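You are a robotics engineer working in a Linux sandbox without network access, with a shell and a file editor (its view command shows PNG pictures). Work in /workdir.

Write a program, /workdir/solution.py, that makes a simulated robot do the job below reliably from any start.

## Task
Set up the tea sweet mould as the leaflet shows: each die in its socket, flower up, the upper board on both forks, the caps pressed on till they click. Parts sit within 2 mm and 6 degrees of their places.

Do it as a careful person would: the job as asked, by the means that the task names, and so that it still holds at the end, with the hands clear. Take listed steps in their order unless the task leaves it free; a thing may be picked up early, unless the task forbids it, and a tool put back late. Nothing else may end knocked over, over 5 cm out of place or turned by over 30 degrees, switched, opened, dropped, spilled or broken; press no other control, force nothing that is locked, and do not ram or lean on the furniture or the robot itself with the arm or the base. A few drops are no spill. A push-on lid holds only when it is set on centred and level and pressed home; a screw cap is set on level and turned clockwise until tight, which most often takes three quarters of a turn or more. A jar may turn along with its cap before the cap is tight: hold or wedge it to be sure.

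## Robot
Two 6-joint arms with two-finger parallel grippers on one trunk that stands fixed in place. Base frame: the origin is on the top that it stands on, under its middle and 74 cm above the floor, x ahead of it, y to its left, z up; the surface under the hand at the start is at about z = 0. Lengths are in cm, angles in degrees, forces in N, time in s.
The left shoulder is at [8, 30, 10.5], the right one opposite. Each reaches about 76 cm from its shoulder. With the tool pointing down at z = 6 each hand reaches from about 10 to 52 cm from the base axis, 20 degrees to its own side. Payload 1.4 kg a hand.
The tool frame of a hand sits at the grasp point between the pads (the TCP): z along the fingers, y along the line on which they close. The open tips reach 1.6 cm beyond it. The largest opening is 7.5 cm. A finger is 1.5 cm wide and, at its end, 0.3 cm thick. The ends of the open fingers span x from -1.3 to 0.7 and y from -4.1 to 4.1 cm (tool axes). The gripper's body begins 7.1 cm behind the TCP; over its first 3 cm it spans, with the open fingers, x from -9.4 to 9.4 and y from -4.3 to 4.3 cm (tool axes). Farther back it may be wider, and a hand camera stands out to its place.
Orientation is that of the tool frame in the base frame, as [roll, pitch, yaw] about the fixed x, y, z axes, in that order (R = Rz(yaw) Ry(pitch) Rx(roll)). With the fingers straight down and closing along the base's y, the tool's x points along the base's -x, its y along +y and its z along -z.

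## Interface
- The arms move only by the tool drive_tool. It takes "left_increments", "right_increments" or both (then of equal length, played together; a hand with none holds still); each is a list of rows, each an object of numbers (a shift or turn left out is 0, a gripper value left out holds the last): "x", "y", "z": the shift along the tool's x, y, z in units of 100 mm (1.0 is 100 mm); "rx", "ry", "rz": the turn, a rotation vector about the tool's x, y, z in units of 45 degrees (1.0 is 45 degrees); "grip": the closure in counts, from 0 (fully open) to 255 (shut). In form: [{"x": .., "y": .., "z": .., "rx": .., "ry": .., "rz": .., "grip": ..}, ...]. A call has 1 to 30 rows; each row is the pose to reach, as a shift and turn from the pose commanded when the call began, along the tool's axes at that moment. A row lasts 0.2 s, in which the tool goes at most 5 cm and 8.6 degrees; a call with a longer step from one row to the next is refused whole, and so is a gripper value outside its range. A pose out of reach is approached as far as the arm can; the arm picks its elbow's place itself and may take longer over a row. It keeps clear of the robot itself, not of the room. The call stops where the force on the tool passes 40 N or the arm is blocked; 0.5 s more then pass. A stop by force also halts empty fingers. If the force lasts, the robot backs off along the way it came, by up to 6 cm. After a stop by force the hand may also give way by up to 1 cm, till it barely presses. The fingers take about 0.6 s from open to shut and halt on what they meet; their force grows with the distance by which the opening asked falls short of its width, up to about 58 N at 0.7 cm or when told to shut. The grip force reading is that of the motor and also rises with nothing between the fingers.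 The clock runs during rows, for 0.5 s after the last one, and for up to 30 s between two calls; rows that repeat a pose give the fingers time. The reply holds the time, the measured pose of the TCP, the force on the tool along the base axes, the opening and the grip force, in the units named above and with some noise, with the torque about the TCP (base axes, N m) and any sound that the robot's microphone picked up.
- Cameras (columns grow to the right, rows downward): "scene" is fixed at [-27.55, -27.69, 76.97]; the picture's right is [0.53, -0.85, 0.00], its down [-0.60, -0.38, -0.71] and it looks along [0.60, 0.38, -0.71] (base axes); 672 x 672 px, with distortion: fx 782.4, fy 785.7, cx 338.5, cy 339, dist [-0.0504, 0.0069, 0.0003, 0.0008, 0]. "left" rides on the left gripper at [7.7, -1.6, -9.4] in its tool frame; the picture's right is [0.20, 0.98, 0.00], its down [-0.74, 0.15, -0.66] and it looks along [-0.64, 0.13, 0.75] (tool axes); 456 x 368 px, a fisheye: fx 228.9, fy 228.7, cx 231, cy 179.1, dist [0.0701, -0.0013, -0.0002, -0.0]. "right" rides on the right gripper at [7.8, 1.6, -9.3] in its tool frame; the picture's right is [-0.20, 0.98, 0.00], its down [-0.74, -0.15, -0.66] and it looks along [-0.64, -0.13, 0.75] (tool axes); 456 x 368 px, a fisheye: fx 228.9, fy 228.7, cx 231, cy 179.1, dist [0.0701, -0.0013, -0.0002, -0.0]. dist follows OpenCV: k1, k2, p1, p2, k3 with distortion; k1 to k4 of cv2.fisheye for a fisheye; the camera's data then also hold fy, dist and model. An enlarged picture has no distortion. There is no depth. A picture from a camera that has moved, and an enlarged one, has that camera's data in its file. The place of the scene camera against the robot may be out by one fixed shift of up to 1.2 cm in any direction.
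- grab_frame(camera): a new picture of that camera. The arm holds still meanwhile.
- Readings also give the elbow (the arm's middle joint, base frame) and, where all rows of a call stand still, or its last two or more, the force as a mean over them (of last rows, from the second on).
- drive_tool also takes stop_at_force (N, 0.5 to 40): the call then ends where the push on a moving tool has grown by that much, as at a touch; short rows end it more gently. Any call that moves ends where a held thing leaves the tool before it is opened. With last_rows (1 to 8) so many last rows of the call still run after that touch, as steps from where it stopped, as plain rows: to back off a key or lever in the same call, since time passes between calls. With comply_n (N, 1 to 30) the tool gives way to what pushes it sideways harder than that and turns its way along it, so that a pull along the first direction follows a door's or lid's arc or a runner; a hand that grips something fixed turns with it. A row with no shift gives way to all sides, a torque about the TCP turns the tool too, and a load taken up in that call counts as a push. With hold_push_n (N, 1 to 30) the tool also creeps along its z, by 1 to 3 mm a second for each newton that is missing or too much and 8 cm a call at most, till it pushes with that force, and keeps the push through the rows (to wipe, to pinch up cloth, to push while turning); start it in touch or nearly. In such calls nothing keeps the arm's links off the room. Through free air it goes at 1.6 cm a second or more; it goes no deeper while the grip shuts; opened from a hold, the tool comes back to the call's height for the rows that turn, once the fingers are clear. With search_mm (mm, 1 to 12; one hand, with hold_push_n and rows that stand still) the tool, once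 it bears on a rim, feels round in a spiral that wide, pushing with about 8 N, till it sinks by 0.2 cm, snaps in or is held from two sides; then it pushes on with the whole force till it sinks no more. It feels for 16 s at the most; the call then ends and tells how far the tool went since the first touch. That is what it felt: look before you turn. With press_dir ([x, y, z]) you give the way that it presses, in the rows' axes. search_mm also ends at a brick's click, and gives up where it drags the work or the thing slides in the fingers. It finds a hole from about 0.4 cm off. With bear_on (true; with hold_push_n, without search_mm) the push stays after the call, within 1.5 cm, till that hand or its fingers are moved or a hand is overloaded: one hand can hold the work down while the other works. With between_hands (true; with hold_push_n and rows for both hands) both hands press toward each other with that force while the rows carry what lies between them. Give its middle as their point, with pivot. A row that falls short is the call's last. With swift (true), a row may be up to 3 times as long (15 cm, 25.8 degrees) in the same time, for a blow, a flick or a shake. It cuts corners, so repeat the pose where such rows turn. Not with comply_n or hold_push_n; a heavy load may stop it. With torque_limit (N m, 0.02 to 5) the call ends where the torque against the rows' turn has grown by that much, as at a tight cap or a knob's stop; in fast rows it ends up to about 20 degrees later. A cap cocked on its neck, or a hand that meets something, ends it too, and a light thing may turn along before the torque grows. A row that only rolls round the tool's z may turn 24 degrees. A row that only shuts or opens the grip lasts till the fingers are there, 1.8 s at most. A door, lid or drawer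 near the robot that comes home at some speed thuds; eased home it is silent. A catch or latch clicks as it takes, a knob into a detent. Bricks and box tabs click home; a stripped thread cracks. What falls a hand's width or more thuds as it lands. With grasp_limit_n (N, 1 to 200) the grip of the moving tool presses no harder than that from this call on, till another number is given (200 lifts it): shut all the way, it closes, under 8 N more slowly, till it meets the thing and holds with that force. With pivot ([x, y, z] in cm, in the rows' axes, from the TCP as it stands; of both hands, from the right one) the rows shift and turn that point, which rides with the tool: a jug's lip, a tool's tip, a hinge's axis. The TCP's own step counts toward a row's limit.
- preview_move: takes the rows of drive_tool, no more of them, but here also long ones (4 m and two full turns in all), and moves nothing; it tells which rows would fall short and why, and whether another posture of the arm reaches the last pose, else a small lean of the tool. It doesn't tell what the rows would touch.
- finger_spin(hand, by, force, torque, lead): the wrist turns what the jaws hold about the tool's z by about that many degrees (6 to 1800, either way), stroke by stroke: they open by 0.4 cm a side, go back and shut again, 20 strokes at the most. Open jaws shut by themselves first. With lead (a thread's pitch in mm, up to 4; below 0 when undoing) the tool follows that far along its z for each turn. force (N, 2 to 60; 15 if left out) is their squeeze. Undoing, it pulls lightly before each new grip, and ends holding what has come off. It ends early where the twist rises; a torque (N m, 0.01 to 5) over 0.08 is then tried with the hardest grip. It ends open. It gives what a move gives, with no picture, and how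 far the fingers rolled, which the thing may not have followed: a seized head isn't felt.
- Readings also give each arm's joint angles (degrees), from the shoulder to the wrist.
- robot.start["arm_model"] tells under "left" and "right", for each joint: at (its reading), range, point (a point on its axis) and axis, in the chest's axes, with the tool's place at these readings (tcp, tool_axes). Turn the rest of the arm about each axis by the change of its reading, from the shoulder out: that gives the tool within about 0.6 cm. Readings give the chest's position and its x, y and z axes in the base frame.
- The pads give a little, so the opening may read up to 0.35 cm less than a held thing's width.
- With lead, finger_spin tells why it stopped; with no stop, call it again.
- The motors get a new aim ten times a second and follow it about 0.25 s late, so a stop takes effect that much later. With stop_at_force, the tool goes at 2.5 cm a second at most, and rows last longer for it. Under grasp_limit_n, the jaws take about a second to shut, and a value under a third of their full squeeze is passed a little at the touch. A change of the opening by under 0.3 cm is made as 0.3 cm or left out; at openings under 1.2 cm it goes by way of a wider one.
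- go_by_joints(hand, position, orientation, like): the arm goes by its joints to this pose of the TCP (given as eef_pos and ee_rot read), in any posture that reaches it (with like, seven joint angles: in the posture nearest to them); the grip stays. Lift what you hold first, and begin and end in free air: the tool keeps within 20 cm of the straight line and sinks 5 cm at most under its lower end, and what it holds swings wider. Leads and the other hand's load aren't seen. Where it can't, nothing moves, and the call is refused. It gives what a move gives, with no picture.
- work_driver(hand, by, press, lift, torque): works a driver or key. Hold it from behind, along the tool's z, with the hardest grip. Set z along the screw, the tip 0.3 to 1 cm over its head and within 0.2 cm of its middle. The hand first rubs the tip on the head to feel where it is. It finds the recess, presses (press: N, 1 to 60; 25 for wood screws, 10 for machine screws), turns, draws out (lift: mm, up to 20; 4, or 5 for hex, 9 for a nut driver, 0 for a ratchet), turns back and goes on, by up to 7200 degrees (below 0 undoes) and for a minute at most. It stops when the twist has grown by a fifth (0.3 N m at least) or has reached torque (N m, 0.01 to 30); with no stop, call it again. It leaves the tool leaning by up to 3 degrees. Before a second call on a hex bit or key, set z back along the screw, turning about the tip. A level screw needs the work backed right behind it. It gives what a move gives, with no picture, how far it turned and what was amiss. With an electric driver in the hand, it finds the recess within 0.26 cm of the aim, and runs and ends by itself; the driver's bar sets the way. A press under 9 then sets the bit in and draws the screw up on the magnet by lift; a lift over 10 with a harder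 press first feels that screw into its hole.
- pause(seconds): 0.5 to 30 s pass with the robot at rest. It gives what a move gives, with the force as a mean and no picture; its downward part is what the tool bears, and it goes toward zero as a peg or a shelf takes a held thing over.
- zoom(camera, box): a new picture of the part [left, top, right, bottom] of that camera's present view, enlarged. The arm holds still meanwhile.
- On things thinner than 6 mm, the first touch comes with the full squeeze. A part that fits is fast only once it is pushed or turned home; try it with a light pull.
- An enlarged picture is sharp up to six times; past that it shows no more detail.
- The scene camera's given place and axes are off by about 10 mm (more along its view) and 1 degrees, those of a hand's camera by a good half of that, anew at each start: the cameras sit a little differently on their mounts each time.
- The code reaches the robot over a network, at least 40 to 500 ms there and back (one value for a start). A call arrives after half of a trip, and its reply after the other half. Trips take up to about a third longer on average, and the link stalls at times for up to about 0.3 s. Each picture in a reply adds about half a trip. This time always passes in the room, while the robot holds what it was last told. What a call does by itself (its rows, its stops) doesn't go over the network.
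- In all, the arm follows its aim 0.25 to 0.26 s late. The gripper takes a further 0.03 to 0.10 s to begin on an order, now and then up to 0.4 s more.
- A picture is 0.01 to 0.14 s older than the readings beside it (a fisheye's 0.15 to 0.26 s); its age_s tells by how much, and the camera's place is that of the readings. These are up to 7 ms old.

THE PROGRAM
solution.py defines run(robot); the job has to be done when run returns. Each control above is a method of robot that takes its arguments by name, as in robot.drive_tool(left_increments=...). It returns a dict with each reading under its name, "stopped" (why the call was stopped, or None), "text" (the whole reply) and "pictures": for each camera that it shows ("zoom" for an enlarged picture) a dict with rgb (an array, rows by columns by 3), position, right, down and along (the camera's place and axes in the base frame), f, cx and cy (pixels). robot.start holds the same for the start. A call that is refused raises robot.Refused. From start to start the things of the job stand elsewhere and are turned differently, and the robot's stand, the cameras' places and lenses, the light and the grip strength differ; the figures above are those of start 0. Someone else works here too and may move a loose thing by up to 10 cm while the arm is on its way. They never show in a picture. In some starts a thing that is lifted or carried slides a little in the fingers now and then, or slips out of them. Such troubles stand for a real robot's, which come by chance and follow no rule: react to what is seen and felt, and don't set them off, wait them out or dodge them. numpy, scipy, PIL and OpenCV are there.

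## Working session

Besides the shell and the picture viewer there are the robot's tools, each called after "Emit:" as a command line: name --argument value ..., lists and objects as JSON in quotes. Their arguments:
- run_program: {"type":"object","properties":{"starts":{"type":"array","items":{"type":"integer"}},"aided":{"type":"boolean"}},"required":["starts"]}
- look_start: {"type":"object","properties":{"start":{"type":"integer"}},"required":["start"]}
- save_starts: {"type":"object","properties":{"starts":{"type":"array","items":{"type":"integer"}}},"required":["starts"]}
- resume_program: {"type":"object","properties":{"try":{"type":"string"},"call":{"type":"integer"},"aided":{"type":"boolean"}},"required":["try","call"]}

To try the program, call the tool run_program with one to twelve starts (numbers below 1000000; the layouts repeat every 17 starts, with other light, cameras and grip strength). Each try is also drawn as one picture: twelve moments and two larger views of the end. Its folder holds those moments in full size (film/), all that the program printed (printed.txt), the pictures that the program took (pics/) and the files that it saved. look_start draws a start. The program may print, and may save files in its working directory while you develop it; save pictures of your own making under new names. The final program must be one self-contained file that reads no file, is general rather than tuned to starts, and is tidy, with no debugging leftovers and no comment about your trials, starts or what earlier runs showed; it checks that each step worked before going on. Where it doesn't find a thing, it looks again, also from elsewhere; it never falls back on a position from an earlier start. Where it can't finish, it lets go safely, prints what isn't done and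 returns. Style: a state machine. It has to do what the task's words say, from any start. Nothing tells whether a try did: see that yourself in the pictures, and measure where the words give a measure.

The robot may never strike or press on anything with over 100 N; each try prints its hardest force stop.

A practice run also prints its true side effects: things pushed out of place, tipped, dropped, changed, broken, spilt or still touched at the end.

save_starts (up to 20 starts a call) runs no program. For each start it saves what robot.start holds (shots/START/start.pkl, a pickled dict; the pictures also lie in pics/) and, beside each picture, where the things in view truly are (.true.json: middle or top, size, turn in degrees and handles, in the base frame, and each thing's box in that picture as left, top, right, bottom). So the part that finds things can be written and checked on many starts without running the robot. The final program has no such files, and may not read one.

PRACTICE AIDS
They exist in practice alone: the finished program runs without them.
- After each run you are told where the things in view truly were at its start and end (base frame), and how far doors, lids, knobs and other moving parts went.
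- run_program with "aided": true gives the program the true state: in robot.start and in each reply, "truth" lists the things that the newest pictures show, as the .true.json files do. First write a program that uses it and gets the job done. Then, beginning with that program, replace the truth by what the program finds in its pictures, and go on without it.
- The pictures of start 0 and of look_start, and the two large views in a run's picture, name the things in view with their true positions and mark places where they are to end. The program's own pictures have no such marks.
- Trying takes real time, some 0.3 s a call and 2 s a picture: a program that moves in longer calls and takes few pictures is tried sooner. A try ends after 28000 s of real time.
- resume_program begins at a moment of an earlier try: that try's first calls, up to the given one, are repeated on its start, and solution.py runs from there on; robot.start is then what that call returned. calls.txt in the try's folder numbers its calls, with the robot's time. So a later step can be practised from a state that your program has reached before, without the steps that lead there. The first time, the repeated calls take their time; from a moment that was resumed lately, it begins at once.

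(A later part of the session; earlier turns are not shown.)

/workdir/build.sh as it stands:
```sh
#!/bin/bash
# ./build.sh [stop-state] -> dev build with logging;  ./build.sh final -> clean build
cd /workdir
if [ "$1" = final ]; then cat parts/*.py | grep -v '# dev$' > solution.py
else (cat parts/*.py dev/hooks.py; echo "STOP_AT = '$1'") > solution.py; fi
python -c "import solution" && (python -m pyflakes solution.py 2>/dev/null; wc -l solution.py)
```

Emit:
run_program --starts '[125,126,127,128,129,130,131,132,133,134,135,114]'

```text
start 125: the program ran to its end; ended at 771 s after 523 calls; force stops 0; side effects: none; picture: runs/031_start125/film.png
truly, at the start (base frame, cm): lower die board middle [40.9, 14.8, 4.3], turned -120.0 degrees; round sweet die middle [69.4, 31.5, 2.0], turned 46.0 degrees; square sweet die middle [43.8, 45.9, 2.0], turned -162.0 degrees; oval sweet die middle [52.4, 49.6, 2.0], turned 146.0 degrees; hexagonal sweet die middle [56.9, 30.0, 2.0], turned 163.0 degrees; diamond sweet die middle [45.4, 2.0, 2.0], turned 85.0 degrees; upper cup board middle [25.3, 30.3, 1.2], turned -98.0 degrees; spacer fork middle [42.8, -7.4, 0.8], turned 130.0 degrees; spacer fork middle [15.9, 4.0, 0.8], turned -54.0 degrees; red post cap middle [14.5, -18.3, 1.1], turned 31.0 degrees; red post cap middle [36.1, -17.6, 1.1], turned -40.0 degrees; sweet mould leaflet middle [65.5, 0.0, 13.3], turned -119.0 degrees
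truly, at the end (base frame, cm): lower die board middle [40.9, 14.8, 4.3], turned -120.0 degrees; round sweet die middle [45.7, 23.1, 4.6], turned -8.0 degrees; square sweet die middle [43.3, 19.0, 4.6], turned 150.0 degrees; oval sweet die middle [40.9, 14.8, 4.6], turned 60.0 degrees; hexagonal sweet die middle [38.5, 10.7, 4.6], turned 120.0 degrees; diamond sweet die middle [36.1, 6.5, 4.6], turned 60.0 degrees; upper cup board middle [40.9, 14.8, 6.4], turned -120.0 degrees; spacer fork middle [48.8, 28.6, 4.4], turned 60.0 degrees; spacer fork middle [33.0, 1.1, 4.4], turned -120.0 degrees; red post cap middle [48.0, 27.2, 8.7], turned -128.0 degrees; red post cap middle [33.7, 2.4, 8.7], turned -17.0 degrees

start 126: the program ran to its end; ended at 797 s after 498 calls; force stops 0; side effects: none; picture: runs/031_start126/film.png
truly, at the start (base frame, cm): lower die board middle [45.2, -20.9, 4.3], turned 123.0 degrees; round sweet die middle [29.4, 4.2, 2.0], turned 80.0 degrees; square sweet die middle [23.7, 8.8, 2.0], turned 152.0 degrees; oval sweet die middle [13.5, -25.1, 2.0], turned -50.0 degrees; hexagonal sweet die middle [17.6, -5.4, 2.0], turned 46.0 degrees; diamond sweet die middle [38.2, 5.7, 2.0], turned 32.0 degrees; upper cup board middle [29.6, -25.9, 1.2], turned -70.0 degrees; spacer fork middle [53.6, -14.1, 0.8], turned 128.0 degrees; spacer fork middle [60.3, -42.1, 0.8], turned 69.0 degrees; red post cap middle [46.9, -37.2, 1.1], turned 136.0 degrees; red post cap middle [38.1, -54.1, 1.1], turned -24.0 degrees; sweet mould leaflet middle [65.7, -4.5, 13.3], turned -46.0 degrees
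truly, at the end (base frame, cm): lower die board middle [45.2, -20.9, 4.3], turned 123.0 degrees; round sweet die middle [50.5, -28.9, 4.6], turned 56.0 degrees; square sweet die middle [47.8, -24.9, 4.6], turned 123.0 degrees; oval sweet die middle [45.2, -20.9, 4.6], turned -57.0 degrees; hexagonal sweet die middle [42.6, -16.9, 4.6], turned 3.0 degrees; diamond sweet die middle [39.9, -12.9, 4.6], turned -56.0 degrees; upper cup board middle [45.2, -20.9, 6.4], turned 123.0 degrees; spacer fork middle [36.5, -7.6, 4.4], turned 124.0 degrees; spacer fork middle [53.9, -34.1, 4.4], turned -57.0 degrees; red post cap middle [53.1, -32.8, 8.7], turned 78.0 degrees; red post cap middle [37.3, -8.9, 8.7], turned 48.0 degrees

start 127: the program ran to its end; ended at 827 s after 489 calls; force stops 0; side effects: none; picture: runs/031_start127/film.png
truly, at the start (base frame, cm): lower die board middle [36.4, -9.4, 4.3], turned -51.0 degrees; square sweet die middle [13.1, 4.9, 2.0], turned 73.0 degrees; oval sweet die middle [19.4, 27.1, 2.0], turned 171.0 degrees; hexagonal sweet die middle [27.3, 27.1, 2.0], turned -150.0 degrees; diamond sweet die middle [5.9, -7.4, 2.0], turned -141.0 degrees; upper cup board middle [26.2, -16.3, 1.2], turned -58.0 degrees; spacer fork middle [17.5, -27.7, 0.8], turned 130.0 degrees; spacer fork middle [45.1, -53.8, 0.8], turned 134.0 degrees; red post cap middle [33.4, -41.5, 1.1], turned -135.0 degrees; red post cap middle [54.7, -35.5, 1.1], turned -155.0 degrees; sweet mould leaflet middle [49.1, 9.2, 13.3], turned -54.0 degrees
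truly, at the end (base frame, cm): lower die board middle [36.3, -9.4, 4.3], turned -51.0 degrees; round sweet die middle [30.3, -1.9, 4.6], turned -164.0 degrees; square sweet die middle [33.3, -5.7, 4.6], turned 38.0 degrees; oval sweet die middle [36.2, -9.5, 4.6], turned 128.0 degrees; hexagonal sweet die middle [39.3, -13.2, 4.6], turned -112.0 degrees; diamond sweet die middle [42.3, -16.9, 4.6], turned 129.0 degrees; upper cup board middle [36.2, -9.5, 6.4], turned -51.0 degrees; spacer fork middle [46.1, -21.9, 4.4], turned -52.0 degrees; spacer fork middle [26.4, 3.0, 4.4], turned 129.0 degrees; red post cap middle [27.3, 1.8, 8.7], turned -66.0 degrees; red post cap middle [45.2, -20.6, 8.7], turned -117.0 degrees

start 128: the program ran to its end; ended at 682 s after 468 calls; force stops 0; side effects: none; picture: runs/031_start128/film.png
truly, at the start (base frame, cm): lower die board middle [38.4, -0.6, 4.3], turned 129.0 degrees; round sweet die middle [20.0, 4.0, 2.0], turned -174.0 degrees; square sweet die middle [21.0, 14.0, 2.0], turned -14.0 degrees; oval sweet die middle [10.5, -1.3, 2.0], turned 53.0 degrees; hexagonal sweet die middle [6.0, -9.9, 2.0], turned 35.0 degrees; diamond sweet die middle [26.0, 21.3, 2.0], turned 50.0 degrees; upper cup board middle [30.7, -18.7, 1.2], turned 152.0 degrees; spacer fork middle [33.2, -47.7, 0.8], turned 121.0 degrees; spacer fork middle [54.8, -19.2, 0.8], turned 1.0 degrees; red post cap middle [62.3, -36.9, 1.1], turned -157.0 degrees; red post cap middle [47.6, -39.6, 1.1], turned -152.0 degrees; sweet mould leaflet middle [54.5, 15.4, 13.3], turned -44.0 degrees
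truly, at the end (base frame, cm): lower die board middle [38.4, -0.6, 4.3], turned 129.0 degrees; round sweet die middle [44.4, -8.0, 4.6], turned 152.0 degrees; square sweet die middle [41.4, -4.3, 4.6], turned -51.0 degrees; oval sweet die middle [38.4, -0.6, 4.6], turned -51.0 degrees; hexagonal sweet die middle [35.3, 3.1, 4.6], turned -50.0 degrees; diamond sweet die middle [32.3, 6.9, 4.6], turned 129.0 degrees; upper cup board middle [38.4, -0.5, 6.4], turned 129.0 degrees; spacer fork middle [48.4, -12.9, 4.4], turned -51.0 degrees; spacer fork middle [28.3, 11.7, 4.4], turned 129.0 degrees; red post cap middle [29.4, 10.5, 8.7], turned -97.0 degrees; red post cap middle [47.4, -11.7, 8.7], turned -103.0 degrees

start 129: the program ran to its end; ended at 782 s after 501 calls; force stops 0; side effects: none; picture: runs/031_start129/film.png
truly, at the start (base frame, cm): lower die board middle [44.9, 9.1, 4.3], turned 84.0 degrees; round sweet die middle [37.8, 35.9, 2.0], turned 177.0 degrees; square sweet die middle [24.8, 45.7, 2.0], turned 67.0 degrees; oval sweet die middle [40.5, 44.2, 2.0], turned 70.0 degrees; hexagonal sweet die middle [50.8, 31.9, 2.0], turned 103.0 degrees; diamond sweet die middle [18.0, 13.7, 2.0], turned -170.0 degrees; upper cup board middle [30.8, 14.8, 1.2], turned -98.0 degrees; spacer fork middle [32.9, -27.3, 0.8], turned -72.0 degrees; spacer fork middle [33.6, -12.1, 0.8], turned -80.0 degrees; red post cap middle [14.6, -15.2, 1.1], turned -132.0 degrees; red post cap middle [53.3, -10.3, 1.1], turned -23.0 degrees; sweet mould leaflet middle [69.5, 12.5, 13.3], turned -106.0 degrees
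truly, at the end (base frame, cm): lower die board middle [44.9, 9.1, 4.3], turned 84.0 degrees; round sweet die middle [43.9, -0.4, 4.6], turned 152.0 degrees; square sweet die middle [44.4, 4.4, 4.6], turned -6.0 degrees; oval sweet die middle [44.9, 9.1, 4.6], turned 84.0 degrees; hexagonal sweet die middle [45.4, 13.9, 4.6], turned 84.0 degrees; diamond sweet die middle [45.9, 18.7, 4.6], turned -96.0 degrees; upper cup board middle [44.9, 9.1, 6.4], turned 84.0 degrees; spacer fork middle [46.5, 24.9, 4.4], turned 84.0 degrees; spacer fork middle [43.3, -6.7, 4.4], turned -96.0 degrees; red post cap middle [46.4, 23.4, 8.7], turned -22.0 degrees; red post cap middle [43.4, -5.1, 8.7], turned -28.0 degrees

start 130: the program ran to its end; ended at 610 s after 483 calls; force stops 0; side effects: none; picture: runs/031_start130/film.png
truly, at the start (base frame, cm): lower die board middle [35.4, 1.4, 4.3], turned -95.0 degrees; round sweet die middle [14.4, 35.1, 2.0], turned 103.0 degrees; square sweet die middle [38.0, 25.4, 2.0], turned -75.0 degrees; hexagonal sweet die middle [26.5, 40.7, 2.0], turned 41.0 degrees; diamond sweet die middle [14.1, 5.4, 2.0], turned -78.0 degrees; upper cup board middle [26.6, 1.3, 1.2], turned -95.0 degrees; spacer fork middle [45.9, 4.7, 0.8], turned 99.0 degrees; spacer fork middle [40.9, -22.6, 0.8], turned 46.0 degrees; red post cap middle [26.9, -19.8, 1.1], turned 143.0 degrees; red post cap middle [24.6, -31.5, 1.1], turned 75.0 degrees; sweet mould leaflet middle [61.9, -0.9, 13.3], turned -102.0 degrees
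truly, at the end (base frame, cm): lower die board middle [35.4, 1.4, 4.3], turned -95.0 degrees; round sweet die middle [36.2, 10.9, 4.6], turned 18.0 degrees; square sweet die middle [35.8, 6.1, 4.6], turned -95.0 degrees; oval sweet die middle [35.4, 1.3, 4.6], turned 86.0 degrees; hexagonal sweet die middle [35.0, -3.4, 4.6], turned -94.0 degrees; diamond sweet die middle [34.6, -8.2, 4.6], turned -95.0 degrees; upper cup board middle [35.4, 1.3, 6.4], turned -94.0 degrees; spacer fork middle [36.7, 17.2, 4.4], turned 85.0 degrees; spacer fork middle [34.2, -14.5, 4.4], turned -95.0 degrees; red post cap middle [36.5, 15.6, 8.7], turned -179.0 degrees; red post cap middle [34.3, -12.9, 8.7], turned 149.0 degrees

start 131: the program ran to its end; ended at 696 s after 523 calls; force stops 0; side effects: none; picture: runs/031_start131/film.png
truly, at the start (base frame, cm): lower die board middle [40.1, 22.5, 4.3], turned -82.0 degrees; round sweet die middle [13.8, 41.2, 2.0], turned 172.0 degrees; square sweet die middle [9.4, 16.6, 2.0], turned 75.0 degrees; oval sweet die middle [36.3, 44.7, 2.0], turned -24.0 degrees; hexagonal sweet die middle [25.7, 42.3, 2.0], turned 67.0 degrees; diamond sweet die middle [16.2, 22.9, 2.0], turned -75.0 degrees; upper cup board middle [27.5, 20.7, 1.2], turned -93.0 degrees; spacer fork middle [40.0, -22.4, 0.8], turned 102.0 degrees; spacer fork middle [16.4, 0.6, 0.8], turned 70.0 degrees; red post cap middle [27.2, -10.8, 1.1], turned 171.0 degrees; red post cap middle [14.6, -18.4, 1.1], turned 38.0 degrees
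truly, at the end (base frame, cm): lower die board middle [40.1, 22.5, 4.3], turned -82.0 degrees; round sweet die middle [38.7, 32.1, 4.6], turned 143.0 degrees; square sweet die middle [39.4, 27.3, 4.6], turned -82.0 degrees; oval sweet die middle [40.1, 22.5, 4.6], turned -81.0 degrees; hexagonal sweet die middle [40.8, 17.8, 4.6], turned 38.0 degrees; diamond sweet die middle [41.5, 13.1, 4.6], turned 98.0 degrees; upper cup board middle [40.1, 22.6, 6.4], turned -82.0 degrees; spacer fork middle [42.3, 6.8, 4.4], turned -82.0 degrees; red post cap middle [38.0, 36.7, 8.7], turned -114.0 degrees; red post cap middle [42.2, 8.4, 8.7], turned -129.0 degrees

start 132: the program ran to its end; ended at 681 s after 484 calls; force stops 0; side effects: none; picture: runs/031_start132/film.png
truly, at the start (base frame, cm): lower die board middle [40.6, 8.8, 4.3], turned -94.0 degrees; round sweet die middle [32.2, 24.8, 2.0], turned 66.0 degrees; square sweet die middle [53.6, 33.5, 2.0], turned 162.0 degrees; oval sweet die middle [31.3, 36.0, 2.0], turned -68.0 degrees; hexagonal sweet die middle [26.7, 21.7, 2.0], turned -97.0 degrees; diamond sweet die middle [39.7, 39.8, 2.0], turned -149.0 degrees; upper cup board middle [19.2, 3.2, 1.2], turned -59.0 degrees; spacer fork middle [37.8, -30.2, 0.8], turned 179.0 degrees; spacer fork middle [24.2, -27.8, 0.8], turned 134.0 degrees; red post cap middle [27.8, -36.1, 1.1], turned -59.0 degrees; red post cap middle [33.1, -20.1, 1.1], turned 52.0 degrees; sweet mould leaflet middle [62.1, 7.5, 13.3], turned -98.0 degrees
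truly, at the end (base frame, cm): lower die board middle [40.6, 8.8, 4.3], turned -94.0 degrees; round sweet die middle [41.3, 18.4, 4.6], turned 41.0 degrees; square sweet die middle [40.9, 13.6, 4.6], turned 175.0 degrees; oval sweet die middle [40.5, 8.8, 4.6], turned -94.0 degrees; hexagonal sweet die middle [40.2, 4.0, 4.6], turned -94.0 degrees; diamond sweet die middle [39.8, -0.8, 4.6], turned 85.0 degrees; upper cup board middle [40.5, 8.8, 6.4], turned -94.0 degrees; spacer fork middle [39.4, -7.0, 4.4], turned -94.0 degrees; spacer fork middle [41.8, 24.6, 4.4], turned 86.0 degrees; red post cap middle [39.5, -5.4, 8.7], turned 3.0 degrees; red post cap middle [41.6, 23.1, 8.7], turned 117.0 degrees

start 133: the program ran to its end; ended at 663 s after 473 calls; force stops 0; side effects: none; picture: runs/031_start133/film.png
truly, at the start (base frame, cm): lower die board middle [37.0, -22.0, 4.3], turned -52.0 degrees; round sweet die middle [14.3, -14.9, 2.0], turned -103.0 degrees; square sweet die middle [39.6, -9.7, 2.0], turned -7.0 degrees; oval sweet die middle [23.3, 9.5, 2.0], turned -30.0 degrees; hexagonal sweet die middle [11.8, -4.3, 2.0], turned -12.0 degrees; diamond sweet die middle [21.3, -22.1, 2.0], turned 25.0 degrees; upper cup board middle [22.4, -41.8, 1.2], turned 21.0 degrees; spacer fork middle [54.6, -30.4, 0.8], turned -84.0 degrees; spacer fork middle [49.9, -20.9, 0.8], turned -146.0 degrees; red post cap middle [47.0, -41.1, 1.1], turned -141.0 degrees; red post cap middle [69.3, -36.8, 1.1], turned -143.0 degrees; sweet mould leaflet middle [62.2, -9.9, 13.3], turned -55.0 degrees
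truly, at the end (base frame, cm): lower die board middle [37.0, -22.0, 4.3], turned -52.0 degrees; round sweet die middle [31.0, -14.5, 4.6], turned -119.0 degrees; square sweet die middle [34.0, -18.3, 4.6], turned 38.0 degrees; oval sweet die middle [37.0, -22.0, 4.6], turned -52.0 degrees; hexagonal sweet die middle [40.0, -25.8, 4.6], turned -112.0 degrees; diamond sweet die middle [43.0, -29.5, 4.6], turned 128.0 degrees; upper cup board middle [37.0, -22.0, 6.4], turned -52.0 degrees; spacer fork middle [46.8, -34.4, 4.4], turned -53.0 degrees; spacer fork middle [27.2, -9.6, 4.4], turned 129.0 degrees; red post cap middle [28.1, -10.8, 8.7], turned -25.0 degrees; red post cap middle [45.9, -33.2, 8.7], turned -154.0 degrees

start 134: the program ran to its end; ended at 674 s after 523 calls; force stops 0; side effects: none; picture: runs/031_start134/film.png
truly, at the start (base frame, cm): lower die board middle [48.7, -12.3, 4.3], turned -47.0 degrees; round sweet die middle [17.6, -27.6, 2.0], turned 85.0 degrees; square sweet die middle [35.2, 6.8, 2.0], turned 89.0 degrees; oval sweet die middle [37.0, 13.2, 2.0], turned -146.0 degrees; hexagonal sweet die middle [16.2, -11.3, 2.0], turned -100.0 degrees; diamond sweet die middle [47.0, -24.4, 2.0], turned 117.0 degrees; upper cup board middle [35.0, -23.2, 1.2], turned -46.0 degrees; spacer fork middle [49.8, -42.6, 0.8], turned -159.0 degrees; spacer fork middle [40.0, -55.3, 0.8], turned -112.0 degrees; red post cap middle [53.6, -48.6, 1.1], turned 16.0 degrees; red post cap middle [34.5, -36.5, 1.1], turned 19.0 degrees; sweet mould leaflet middle [64.9, -3.2, 13.3], turned -53.0 degrees
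truly, at the end (base frame, cm): lower die board middle [48.7, -12.3, 4.3], turned -47.0 degrees; round sweet die middle [42.1, -5.3, 4.6], turned -114.0 degrees; square sweet die middle [45.4, -8.8, 4.6], turned 43.0 degrees; oval sweet die middle [48.7, -12.3, 4.6], turned 133.0 degrees; hexagonal sweet die middle [52.0, -15.8, 4.6], turned -107.0 degrees; diamond sweet die middle [55.2, -19.3, 4.6], turned 133.0 degrees; upper cup board middle [48.7, -12.3, 6.4], turned -47.0 degrees; spacer fork middle [59.5, -23.9, 4.4], turned -47.0 degrees; spacer fork middle [37.8, -0.7, 4.4], turned 133.0 degrees; red post cap middle [58.4, -22.7, 8.7], turned 47.0 degrees; red post cap middle [38.9, -1.8, 8.7], turned 76.0 degrees

start 135: the program ran to its end; ended at 777 s after 511 calls; force stops 0; side effects: none; picture: runs/031_start135/film.png
truly, at the start (base frame, cm): lower die board middle [38.0, -1.3, 4.3], turned -78.0 degrees; round sweet die middle [45.9, 29.7, 2.0], turned 0.0 degrees; square sweet die middle [44.7, 3.8, 2.0], turned -111.0 degrees; oval sweet die middle [9.3, 11.5, 2.0], turned 145.0 degrees; hexagonal sweet die middle [24.7, 34.1, 2.0], turned -153.0 degrees; diamond sweet die middle [32.3, 26.2, 2.0], turned 116.0 degrees; upper cup board middle [24.7, -1.2, 1.2], turned -63.0 degrees; spacer fork middle [47.3, -21.2, 0.8], turned -174.0 degrees; spacer fork middle [23.5, -22.5, 0.8], turned 24.0 degrees; red post cap middle [51.0, -30.8, 1.1], turned 18.0 degrees; red post cap middle [30.6, -22.1, 1.1], turned 44.0 degrees; sweet mould leaflet middle [61.0, -4.9, 13.3], turned -75.0 degrees
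truly, at the end (base frame, cm): lower die board middle [37.9, -1.3, 4.3], turned -77.0 degrees; round sweet die middle [35.8, 8.1, 4.6], turned -10.0 degrees; square sweet die middle [36.9, 3.4, 4.6], turned -168.0 degrees; oval sweet die middle [37.9, -1.3, 4.6], turned -77.0 degrees; hexagonal sweet die middle [38.9, -5.9, 4.6], turned 102.0 degrees; diamond sweet die middle [40.0, -10.6, 4.6], turned 103.0 degrees; upper cup board middle [37.9, -1.3, 6.4], turned -77.0 degrees; spacer fork middle [34.5, 14.2, 4.4], turned 102.0 degrees; spacer fork middle [41.4, -16.7, 4.4], turned -78.0 degrees; red post cap middle [34.8, 12.7, 8.7], turned 88.0 degrees; red post cap middle [41.0, -15.2, 8.7], turned 41.0 degrees

start 114: the program ran to its end; ended at 725 s after 508 calls; force stops 0; side effects: none; picture: runs/031_start114/film.png
truly, at the start (base frame, cm): lower die board middle [40.1, 22.5, 4.3], turned -82.0 degrees; round sweet die middle [13.8, 41.2, 2.0], turned 172.0 degrees; square sweet die middle [9.4, 16.6, 2.0], turned 75.0 degrees; oval sweet die middle [36.3, 44.7, 2.0], turned -24.0 degrees; hexagonal sweet die middle [25.7, 42.3, 2.0], turned 67.0 degrees; diamond sweet die middle [16.2, 22.9, 2.0], turned -75.0 degrees; upper cup board middle [27.5, 20.7, 1.2], turned -93.0 degrees; spacer fork middle [40.0, -22.4, 0.8], turned 102.0 degrees; spacer fork middle [16.4, 0.6, 0.8], turned 70.0 degrees; red post cap middle [27.2, -10.8, 1.1], turned 171.0 degrees; red post cap middle [14.6, -18.4, 1.1], turned 38.0 degrees
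truly, at the end (base frame, cm): lower die board middle [40.1, 22.5, 4.3], turned -82.0 degrees; round sweet die middle [38.7, 32.0, 4.6], turned 143.0 degrees; square sweet die middle [39.4, 27.3, 4.6], turned 98.0 degrees; oval sweet die middle [40.1, 22.5, 4.6], turned -82.0 degrees; hexagonal sweet die middle [40.8, 17.8, 4.6], turned 38.0 degrees; diamond sweet die middle [41.5, 13.0, 4.6], turned -82.0 degrees; upper cup board middle [40.1, 22.5, 6.4], turned -82.0 degrees; spacer fork middle [42.4, 6.8, 4.4], turned -82.0 degrees; spacer fork middle [37.8, 38.2, 4.4], turned 98.0 degrees; red post cap middle [38.0, 36.7, 8.7], turned -138.0 degrees; red post cap middle [42.1, 8.4, 8.7], turned -131.0 degrees
```

```bash
cd /workdir; ./s 031 | cut -c1-330
```

```text
031_start114 508 724s END cpu 62.31 wall 835.95 | tbl 1 wig 0 ins 10 mov 3 gone 0 press [] OK
      341 the fork by the diamond die is not in its place 
031_start125 523 771s END cpu 54.79 wall 872.16 | tbl 1 wig 1 ins 10 mov 0 gone 0 press [] OK
031_start126 498 796s END cpu 56.84 wall 862.49 | tbl 2 wig 0 ins 10 mov 0 gone 0 press [] OK
031_start127 489 827s END cpu 64.15 wall 912.34 | tbl 1 wig 2 ins 10 mov 5 gone 0 press [] OK
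031_start128 468 682s END cpu 52.19 wall 771.58 | tbl 0 wig 1 ins 10 mov 1 gone 0 press [] OK
031_start129 501 782s END cpu 57.40 wall 855.46 | tbl 1 wig 1 ins 10 mov 0 gone 0 press [] OK
031_start130 483 610s END cpu 52.13 wall 705.43 | tbl 1 wig 0 ins 10 mov 2 gone 0 press [] OK
031_start131 523 696s END cpu 65.02 wall 806.87 | tbl 1 wig 1 ins 10 mov 6 gone 0 press [] OK
      376 the upper board is not where it was 
031_start132 484 680s END cpu 54.10 wall 797.57 | tbl 1 wig 2 ins 10 mov 4 gone 0 press [] OK
031_start133 473 663s END cpu 54.38 wall 813.51 | tbl 0 wig 1 ins 10 mov 11 gone 0 press [] OK
031_start134 523 674s END cpu 70.68 wall 849.76 | tbl 0 wig 1 ins 10 mov 3 gone 0 press [] OK
031_start135 511 777s END cpu 52.66 wall 870.66 | tbl 1 wig 3 ins 10 mov 1 gone 0 press [] OK
```

```bash
cd /workdir; ./build.sh final; python /tmp/unused.py; grep -n -E "note\(|DEV|open\(|pickle" solution.py; awk 'length>120 {print FILENAME": "FNR}' solution.py; cp solution.py old/solution_032.py; md5sum solution.py
```

```text
2200 solution.py
unused ['_']
visible {'backdrop'}
undefined set()
2dabf72a2650a9fd1caa7fede6372d90  solution.py
```

Emit:
run_program --starts '[148,149,150,151,152,153,154,155,156,157,158,159]'

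```text
start 148: the program ran to its end; ended at 605 s after 502 calls; force stops 0; side effects: none; picture: runs/032_start148/film.png
truly, at the start (base frame, cm): lower die board middle [40.1, 22.5, 4.3], turned -82.0 degrees; round sweet die middle [13.8, 41.2, 2.0], turned 172.0 degrees; square sweet die middle [9.4, 16.6, 2.0], turned 75.0 degrees; oval sweet die middle [36.3, 44.7, 2.0], turned -24.0 degrees; hexagonal sweet die middle [25.7, 42.3, 2.0], turned 67.0 degrees; diamond sweet die middle [16.2, 22.9, 2.0], turned -75.0 degrees; upper cup board middle [27.5, 20.7, 1.2], turned -93.0 degrees; spacer fork middle [40.0, -22.4, 0.8], turned 102.0 degrees; spacer fork middle [16.4, 0.6, 0.8], turned 70.0 degrees; red post cap middle [27.2, -10.8, 1.1], turned 171.0 degrees; red post cap middle [14.6, -18.4, 1.1], turned 38.0 degrees
truly, at the end (base frame, cm): lower die board middle [40.1, 22.5, 4.3], turned -82.0 degrees; round sweet die middle [38.7, 32.1, 4.6], turned 143.0 degrees; square sweet die middle [39.4, 27.3, 4.6], turned 98.0 degrees; oval sweet die middle [40.1, 22.5, 4.6], turned -82.0 degrees; hexagonal sweet die middle [40.8, 17.8, 4.6], turned 38.0 degrees; diamond sweet die middle [41.5, 13.1, 4.6], turned 98.0 degrees; upper cup board middle [40.1, 22.5, 6.4], turned -82.0 degrees; spacer fork middle [42.3, 6.8, 4.4], turned -82.0 degrees; spacer fork middle [37.8, 38.2, 4.4], turned 98.0 degrees; red post cap middle [38.0, 36.7, 8.7], turned -128.0 degrees; red post cap middle [42.2, 8.4, 8.7], turned -131.0 degrees

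start 149: the program ran to its end; ended at 628 s after 508 calls; force stops 0; side effects: none; picture: runs/032_start149/film.png
truly, at the start (base frame, cm): lower die board middle [40.6, 8.8, 4.3], turned -94.0 degrees; round sweet die middle [32.2, 24.8, 2.0], turned 66.0 degrees; square sweet die middle [53.6, 33.5, 2.0], turned 162.0 degrees; oval sweet die middle [31.3, 36.0, 2.0], turned -68.0 degrees; hexagonal sweet die middle [26.7, 21.7, 2.0], turned -97.0 degrees; diamond sweet die middle [39.7, 39.8, 2.0], turned -149.0 degrees; upper cup board middle [19.2, 3.2, 1.2], turned -59.0 degrees; spacer fork middle [37.8, -30.2, 0.8], turned 179.0 degrees; spacer fork middle [24.2, -27.8, 0.8], turned 134.0 degrees; red post cap middle [27.8, -36.1, 1.1], turned -59.0 degrees; red post cap middle [33.1, -20.1, 1.1], turned 52.0 degrees; sweet mould leaflet middle [62.1, 7.5, 13.3], turned -98.0 degrees
truly, at the end (base frame, cm): lower die board middle [40.6, 8.8, 4.3], turned -94.0 degrees; round sweet die middle [41.3, 18.4, 4.6], turned 40.0 degrees; square sweet die middle [41.0, 13.6, 4.6], turned 175.0 degrees; oval sweet die middle [40.6, 8.8, 4.6], turned -95.0 degrees; hexagonal sweet die middle [40.2, 4.0, 4.6], turned -95.0 degrees; diamond sweet die middle [39.8, -0.8, 4.6], turned 85.0 degrees; upper cup board middle [40.6, 8.8, 6.4], turned -94.0 degrees; spacer fork middle [39.4, -7.0, 4.4], turned -94.0 degrees; spacer fork middle [41.8, 24.6, 4.4], turned 86.0 degrees; red post cap middle [39.5, -5.4, 8.7], turned 6.0 degrees; red post cap middle [41.7, 23.1, 8.7], turned 84.0 degrees

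start 150: the program ran to its end; ended at 527 s after 459 calls; force stops 0; side effects: none; picture: runs/032_start150/film.png
truly, at the start (base frame, cm): lower die board middle [37.0, -22.0, 4.3], turned -52.0 degrees; round sweet die middle [14.3, -14.9, 2.0], turned -103.0 degrees; square sweet die middle [39.6, -9.7, 2.0], turned -7.0 degrees; oval sweet die middle [23.3, 9.5, 2.0], turned -30.0 degrees; hexagonal sweet die middle [11.8, -4.3, 2.0], turned -12.0 degrees; diamond sweet die middle [21.3, -22.1, 2.0], turned 25.0 degrees; upper cup board middle [22.4, -41.8, 1.2], turned 21.0 degrees; spacer fork middle [54.6, -30.4, 0.8], turned -84.0 degrees; spacer fork middle [49.9, -20.9, 0.8], turned -146.0 degrees; red post cap middle [47.0, -41.1, 1.1], turned -141.0 degrees; red post cap middle [69.3, -36.8, 1.1], turned -143.0 degrees; sweet mould leaflet middle [62.2, -9.9, 13.3], turned -55.0 degrees
truly, at the end (base frame, cm): lower die board middle [37.0, -22.0, 4.3], turned -52.0 degrees; round sweet die middle [31.0, -14.5, 4.6], turned -119.0 degrees; square sweet die middle [34.0, -18.3, 4.6], turned 38.0 degrees; oval sweet die middle [37.0, -22.0, 4.6], turned -52.0 degrees; hexagonal sweet die middle [40.0, -25.8, 4.6], turned -112.0 degrees; diamond sweet die middle [43.0, -29.5, 4.6], turned 128.0 degrees; upper cup board middle [37.0, -22.0, 6.4], turned -52.0 degrees; spacer fork middle [46.9, -34.4, 4.4], turned -53.0 degrees; spacer fork middle [27.1, -9.6, 4.4], turned 129.0 degrees; red post cap middle [28.1, -10.8, 8.7], turned -63.0 degrees; red post cap middle [45.9, -33.2, 8.7], turned -143.0 degrees

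start 151: the program ran to its end; ended at 611 s after 501 calls; force stops 0; side effects: none; picture: runs/032_start151/film.png
truly, at the start (base frame, cm): lower die board middle [48.7, -12.3, 4.3], turned -47.0 degrees; round sweet die middle [17.6, -27.6, 2.0], turned 85.0 degrees; square sweet die middle [35.2, 6.8, 2.0], turned 89.0 degrees; oval sweet die middle [37.0, 13.2, 2.0], turned -146.0 degrees; hexagonal sweet die middle [16.2, -11.3, 2.0], turned -100.0 degrees; diamond sweet die middle [47.0, -24.4, 2.0], turned 117.0 degrees; upper cup board middle [35.0, -23.2, 1.2], turned -46.0 degrees; spacer fork middle [49.8, -42.6, 0.8], turned -159.0 degrees; spacer fork middle [40.0, -55.3, 0.8], turned -112.0 degrees; red post cap middle [53.6, -48.6, 1.1], turned 16.0 degrees; red post cap middle [34.5, -36.5, 1.1], turned 19.0 degrees; sweet mould leaflet middle [64.9, -3.2, 13.3], turned -53.0 degrees
truly, at the end (base frame, cm): lower die board middle [48.7, -12.3, 4.3], turned -47.0 degrees; round sweet die middle [42.1, -5.2, 4.6], turned -114.0 degrees; square sweet die middle [45.4, -8.8, 4.6], turned 43.0 degrees; oval sweet die middle [48.6, -12.3, 4.6], turned 133.0 degrees; hexagonal sweet die middle [51.9, -15.7, 4.6], turned -107.0 degrees; diamond sweet die middle [55.3, -19.2, 4.6], turned 133.0 degrees; upper cup board middle [48.7, -12.2, 6.4], turned -47.0 degrees; spacer fork middle [59.5, -23.8, 4.4], turned -48.0 degrees; spacer fork middle [37.8, -0.7, 4.4], turned 133.0 degrees; red post cap middle [58.4, -22.7, 8.7], turned 49.0 degrees; red post cap middle [38.9, -1.8, 8.7], turned 111.0 degrees

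start 152: the program ran to its end; ended at 708 s after 465 calls; force stops 0; side effects: none; picture: runs/032_start152/film.png
truly, at the start (base frame, cm): lower die board middle [38.0, -1.3, 4.3], turned -78.0 degrees; round sweet die middle [45.9, 29.7, 2.0], turned 0.0 degrees; square sweet die middle [44.7, 3.8, 2.0], turned -111.0 degrees; oval sweet die middle [9.3, 11.5, 2.0], turned 145.0 degrees; hexagonal sweet die middle [24.7, 34.1, 2.0], turned -153.0 degrees; diamond sweet die middle [32.3, 26.2, 2.0], turned 116.0 degrees; upper cup board middle [24.7, -1.2, 1.2], turned -63.0 degrees; spacer fork middle [47.3, -21.2, 0.8], turned -174.0 degrees; spacer fork middle [23.5, -22.5, 0.8], turned 24.0 degrees; red post cap middle [51.0, -30.8, 1.1], turned 18.0 degrees; red post cap middle [30.6, -22.1, 1.1], turned 44.0 degrees; sweet mould leaflet middle [61.0, -4.9, 13.3], turned -75.0 degrees
truly, at the end (base frame, cm): lower die board middle [37.9, -1.3, 4.3], turned -78.0 degrees; round sweet die middle [35.9, 8.1, 4.6], turned -10.0 degrees; square sweet die middle [36.9, 3.4, 4.6], turned -168.0 degrees; oval sweet die middle [37.9, -1.2, 4.6], turned -78.0 degrees; hexagonal sweet die middle [38.9, -5.9, 4.6], turned 102.0 degrees; diamond sweet die middle [39.9, -10.6, 4.6], turned 102.0 degrees; upper cup board middle [37.9, -1.3, 6.4], turned -78.0 degrees; spacer fork middle [34.6, 14.2, 4.4], turned 101.0 degrees; spacer fork middle [41.2, -16.8, 4.4], turned -78.0 degrees; red post cap middle [34.9, 12.7, 8.7], turned 76.0 degrees; red post cap middle [41.0, -15.2, 8.7], turned 48.0 degrees

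start 153: the program ran to its end; ended at 660 s after 457 calls; force stops 0; side effects: none; picture: runs/032_start153/film.png
truly, at the start (base frame, cm): lower die board middle [36.4, 7.1, 4.3], turned -102.0 degrees; round sweet die middle [17.2, 38.3, 2.0], turned -32.0 degrees; square sweet die middle [51.2, 18.8, 2.0], turned 46.0 degrees; oval sweet die middle [31.9, 42.2, 2.0], turned -160.0 degrees; hexagonal sweet die middle [48.1, 42.9, 2.0], turned -21.0 degrees; diamond sweet die middle [46.9, 10.8, 2.0], turned 26.0 degrees; upper cup board middle [19.7, 16.1, 1.2], turned 61.0 degrees; spacer fork middle [16.2, -25.1, 0.8], turned -48.0 degrees; spacer fork middle [13.9, -11.3, 0.8], turned 168.0 degrees; red post cap middle [29.0, -18.8, 1.1], turned 150.0 degrees; red post cap middle [25.1, -7.0, 1.1], turned -135.0 degrees; sweet mould leaflet middle [64.8, 2.7, 13.3], turned -106.0 degrees
truly, at the end (base frame, cm): lower die board middle [36.5, 7.1, 4.3], turned -102.0 degrees; round sweet die middle [38.4, 16.5, 4.6], turned -169.0 degrees; square sweet die middle [37.5, 11.8, 4.6], turned 78.0 degrees; oval sweet die middle [36.5, 7.1, 4.6], turned 78.0 degrees; hexagonal sweet die middle [35.5, 2.4, 4.6], turned -102.0 degrees; diamond sweet die middle [34.6, -2.3, 4.6], turned 78.0 degrees; upper cup board middle [36.5, 7.2, 6.4], turned -102.0 degrees; spacer fork middle [39.7, 22.7, 4.4], turned 78.0 degrees; spacer fork middle [33.3, -8.4, 4.4], turned -102.0 degrees; red post cap middle [33.6, -6.9, 8.7], turned 172.0 degrees; red post cap middle [39.3, 21.1, 8.7], turned -14.0 degrees

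start 154: the program ran to its end; ended at 727 s after 503 calls; force stops 0; side effects: none; picture: runs/032_start154/film.png
truly, at the start (base frame, cm): lower die board middle [40.0, -19.6, 4.3], turned 126.0 degrees; square sweet die middle [35.5, 4.9, 2.0], turned -86.0 degrees; oval sweet die middle [13.6, -4.1, 2.0], turned 2.0 degrees; hexagonal sweet die middle [26.5, 3.5, 2.0], turned -131.0 degrees; diamond sweet die middle [22.4, -4.8, 2.0], turned 106.0 degrees; upper cup board middle [29.6, -25.9, 1.2], turned -53.0 degrees; spacer fork middle [20.7, -30.5, 0.8], turned 180.0 degrees; spacer fork middle [60.3, -54.5, 0.8], turned -80.0 degrees; red post cap middle [26.1, -52.7, 1.1], turned -106.0 degrees; red post cap middle [21.1, -50.2, 1.1], turned 30.0 degrees; sweet mould leaflet middle [61.4, -20.5, 13.3], turned -53.0 degrees
truly, at the end (base frame, cm): lower die board middle [39.9, -19.7, 4.3], turned 126.0 degrees; round sweet die middle [45.6, -27.4, 4.6], turned 171.0 degrees; square sweet die middle [42.8, -23.6, 4.6], turned -54.0 degrees; oval sweet die middle [39.9, -19.7, 4.6], turned -54.0 degrees; hexagonal sweet die middle [37.1, -15.8, 4.6], turned -174.0 degrees; diamond sweet die middle [34.2, -11.9, 4.6], turned 126.0 degrees; upper cup board middle [39.9, -19.6, 6.4], turned 126.0 degrees; spacer fork middle [30.5, -6.8, 4.4], turned 126.0 degrees; spacer fork middle [49.3, -32.5, 4.4], turned -54.0 degrees; red post cap middle [48.3, -31.2, 8.7], turned -67.0 degrees; red post cap middle [31.5, -8.1, 8.7], turned 123.0 degrees

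start 155: the program ran to its end; ended at 685 s after 499 calls; force stops 0; side effects: none; picture: runs/032_start155/film.png
truly, at the start (base frame, cm): lower die board middle [34.6, -15.1, 4.3], turned -94.0 degrees; round sweet die middle [44.3, 8.8, 2.0], turned 80.0 degrees; square sweet die middle [33.9, 17.4, 2.0], turned -168.0 degrees; oval sweet die middle [55.4, 11.3, 2.0], turned -41.0 degrees; hexagonal sweet die middle [9.4, 7.0, 2.0], turned 163.0 degrees; diamond sweet die middle [12.0, 14.5, 2.0], turned -91.0 degrees; upper cup board middle [26.3, -11.2, 1.2], turned -94.0 degrees; spacer fork middle [41.4, -18.3, 0.8], turned -93.0 degrees; spacer fork middle [36.7, -38.3, 0.8], turned -63.0 degrees; red post cap middle [18.9, -15.7, 1.1], turned 172.0 degrees; red post cap middle [40.9, -31.5, 1.1], turned 59.0 degrees; sweet mould leaflet middle [63.5, -14.6, 13.3], turned -96.0 degrees
truly, at the end (base frame, cm): lower die board middle [34.6, -15.1, 4.3], turned -94.0 degrees; round sweet die middle [35.4, -5.5, 4.6], turned 40.0 degrees; square sweet die middle [34.9, -10.3, 4.6], turned 86.0 degrees; oval sweet die middle [34.6, -15.1, 4.6], turned -95.0 degrees; hexagonal sweet die middle [34.2, -19.9, 4.6], turned -94.0 degrees; diamond sweet die middle [33.9, -24.7, 4.6], turned 86.0 degrees; upper cup board middle [34.6, -15.1, 6.4], turned -94.0 degrees; spacer fork middle [33.4, -30.9, 4.4], turned -94.0 degrees; red post cap middle [35.7, -0.9, 8.7], turned -157.0 degrees; red post cap middle [33.5, -29.4, 8.7], turned 69.0 degrees

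start 156: the program ran to its end; ended at 587 s after 484 calls; force stops 0; side effects: none; picture: runs/032_start156/film.png
truly, at the start (base frame, cm): lower die board middle [39.3, -3.4, 4.3], turned -87.0 degrees; round sweet die middle [30.8, 9.6, 2.0], turned 167.0 degrees; square sweet die middle [49.4, 15.3, 2.0], turned 165.0 degrees; oval sweet die middle [51.0, -2.5, 2.0], turned 13.0 degrees; hexagonal sweet die middle [57.7, 17.7, 2.0], turned -178.0 degrees; diamond sweet die middle [21.4, 17.1, 2.0], turned 162.0 degrees; upper cup board middle [15.4, -4.8, 1.2], turned -82.0 degrees; spacer fork middle [47.1, -29.7, 0.8], turned -77.0 degrees; spacer fork middle [34.1, -33.5, 0.8], turned 35.0 degrees; red post cap middle [27.9, -1.8, 1.1], turned -73.0 degrees; red post cap middle [29.6, -15.1, 1.1], turned 54.0 degrees; sweet mould leaflet middle [65.5, -9.0, 13.3], turned -91.0 degrees
truly, at the end (base frame, cm): lower die board middle [39.3, -3.4, 4.3], turned -87.0 degrees; round sweet die middle [38.8, 6.1, 4.6], turned 161.0 degrees; square sweet die middle [39.1, 1.3, 4.6], turned -177.0 degrees; oval sweet die middle [39.3, -3.4, 4.6], turned 93.0 degrees; hexagonal sweet die middle [39.6, -8.2, 4.6], turned -147.0 degrees; diamond sweet die middle [39.9, -13.1, 4.6], turned 93.0 degrees; upper cup board middle [39.3, -3.5, 6.4], turned -87.0 degrees; spacer fork middle [38.5, 12.4, 4.4], turned 93.0 degrees; spacer fork middle [40.2, -19.3, 4.4], turned -87.0 degrees; red post cap middle [40.1, -17.7, 8.7], turned -107.0 degrees; red post cap middle [38.5, 10.8, 8.7], turned 64.0 degrees

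start 157: the program ran to its end; ended at 638 s after 484 calls; force stops 0; side effects: none; picture: runs/032_start157/film.png
truly, at the start (base frame, cm): lower die board middle [36.4, 0.8, 4.3], turned -100.0 degrees; round sweet die middle [7.0, 16.4, 2.0], turned 130.0 degrees; square sweet die middle [33.3, 38.3, 2.0], turned 87.0 degrees; oval sweet die middle [51.7, 16.1, 2.0], turned -147.0 degrees; hexagonal sweet die middle [12.4, 4.7, 2.0], turned -74.0 degrees; diamond sweet die middle [16.1, -7.7, 2.0], turned 112.0 degrees; upper cup board middle [23.4, -0.9, 1.2], turned -85.0 degrees; spacer fork middle [26.5, -39.5, 0.8], turned 9.0 degrees; spacer fork middle [41.6, -24.2, 0.8], turned -88.0 degrees; red post cap middle [47.2, -34.8, 1.1], turned -19.0 degrees; red post cap middle [12.7, -17.2, 1.1], turned 98.0 degrees; sweet mould leaflet middle [61.9, -9.2, 13.3], turned -84.0 degrees
truly, at the end (base frame, cm): lower die board middle [36.4, 0.8, 4.3], turned -100.0 degrees; round sweet die middle [38.1, 10.3, 4.6], turned 170.0 degrees; square sweet die middle [37.2, 5.6, 4.6], turned 79.0 degrees; oval sweet die middle [36.4, 0.9, 4.6], turned -100.0 degrees; hexagonal sweet die middle [35.6, -3.9, 4.6], turned -40.0 degrees; diamond sweet die middle [34.7, -8.6, 4.6], turned -100.0 degrees; upper cup board middle [36.4, 0.8, 6.4], turned -100.0 degrees; spacer fork middle [39.2, 16.4, 4.4], turned 80.0 degrees; spacer fork middle [33.6, -14.8, 4.4], turned -100.0 degrees; red post cap middle [34.0, -13.3, 8.7], turned 8.0 degrees; red post cap middle [38.9, 14.9, 8.7], turned -56.0 degrees

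start 158: the program ran to its end; ended at 595 s after 486 calls; force stops 0; side effects: none; picture: runs/032_start158/film.png
truly, at the start (base frame, cm): lower die board middle [39.3, 5.1, 4.3], turned -84.0 degrees; round sweet die middle [56.3, 40.2, 2.0], turned -41.0 degrees; square sweet die middle [29.4, 48.6, 2.0], turned -42.0 degrees; oval sweet die middle [40.1, 39.6, 2.0], turned -57.0 degrees; hexagonal sweet die middle [32.1, 41.0, 2.0], turned -97.0 degrees; diamond sweet die middle [30.0, 32.4, 2.0], turned -13.0 degrees; upper cup board middle [26.6, 10.5, 1.2], turned -101.0 degrees; spacer fork middle [14.5, -20.4, 0.8], turned -34.0 degrees; spacer fork middle [23.1, -23.7, 0.8], turned 46.0 degrees; red post cap middle [24.5, -11.5, 1.1], turned -139.0 degrees; red post cap middle [33.0, -18.3, 1.1], turned 3.0 degrees; sweet mould leaflet middle [63.5, 5.9, 13.3], turned -101.0 degrees
truly, at the end (base frame, cm): lower die board middle [39.3, 5.1, 4.3], turned -84.0 degrees; round sweet die middle [38.3, 14.6, 4.6], turned -106.0 degrees; square sweet die middle [38.8, 9.9, 4.6], turned -84.0 degrees; oval sweet die middle [39.3, 5.1, 4.6], turned -84.0 degrees; hexagonal sweet die middle [39.8, 0.3, 4.6], turned -144.0 degrees; diamond sweet die middle [40.4, -4.4, 4.6], turned -84.0 degrees; upper cup board middle [39.3, 5.1, 6.4], turned -84.0 degrees; spacer fork middle [37.6, 20.9, 4.4], turned 97.0 degrees; spacer fork middle [41.0, -10.6, 4.4], turned -84.0 degrees; red post cap middle [40.9, -9.1, 8.7], turned -143.0 degrees; red post cap middle [37.8, 19.3, 8.7], turned 39.0 degrees

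start 159: the program ran to its end; ended at 678 s after 497 calls; force stops 0; side effects: none; picture: runs/032_start159/film.png
truly, at the start (base frame, cm): lower die board middle [40.9, 14.8, 4.3], turned -120.0 degrees; round sweet die middle [69.4, 31.5, 2.0], turned 46.0 degrees; square sweet die middle [43.8, 45.9, 2.0], turned -162.0 degrees; oval sweet die middle [52.4, 49.6, 2.0], turned 146.0 degrees; hexagonal sweet die middle [56.9, 30.0, 2.0], turned 163.0 degrees; diamond sweet die middle [45.4, 2.0, 2.0], turned 85.0 degrees; upper cup board middle [25.3, 30.3, 1.2], turned -98.0 degrees; spacer fork middle [42.8, -7.4, 0.8], turned 130.0 degrees; spacer fork middle [15.9, 4.0, 0.8], turned -54.0 degrees; red post cap middle [14.5, -18.3, 1.1], turned 31.0 degrees; red post cap middle [36.1, -17.6, 1.1], turned -40.0 degrees; sweet mould leaflet middle [65.5, 0.0, 13.3], turned -119.0 degrees
truly, at the end (base frame, cm): lower die board middle [40.7, 15.0, 4.3], turned -118.0 degrees; round sweet die middle [45.3, 23.4, 4.6], turned -4.0 degrees; square sweet die middle [42.9, 19.2, 4.6], turned 151.0 degrees; oval sweet die middle [40.7, 15.0, 4.6], turned 62.0 degrees; hexagonal sweet die middle [38.4, 10.8, 4.6], turned -178.0 degrees; diamond sweet die middle [36.1, 6.5, 4.6], turned 62.0 degrees; upper cup board middle [40.7, 15.0, 6.4], turned -118.0 degrees; spacer fork middle [33.2, 1.0, 4.4], turned -118.0 degrees; red post cap middle [47.5, 27.6, 8.7], turned -128.0 degrees; red post cap middle [33.9, 2.4, 8.7], turned -10.0 degrees
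```

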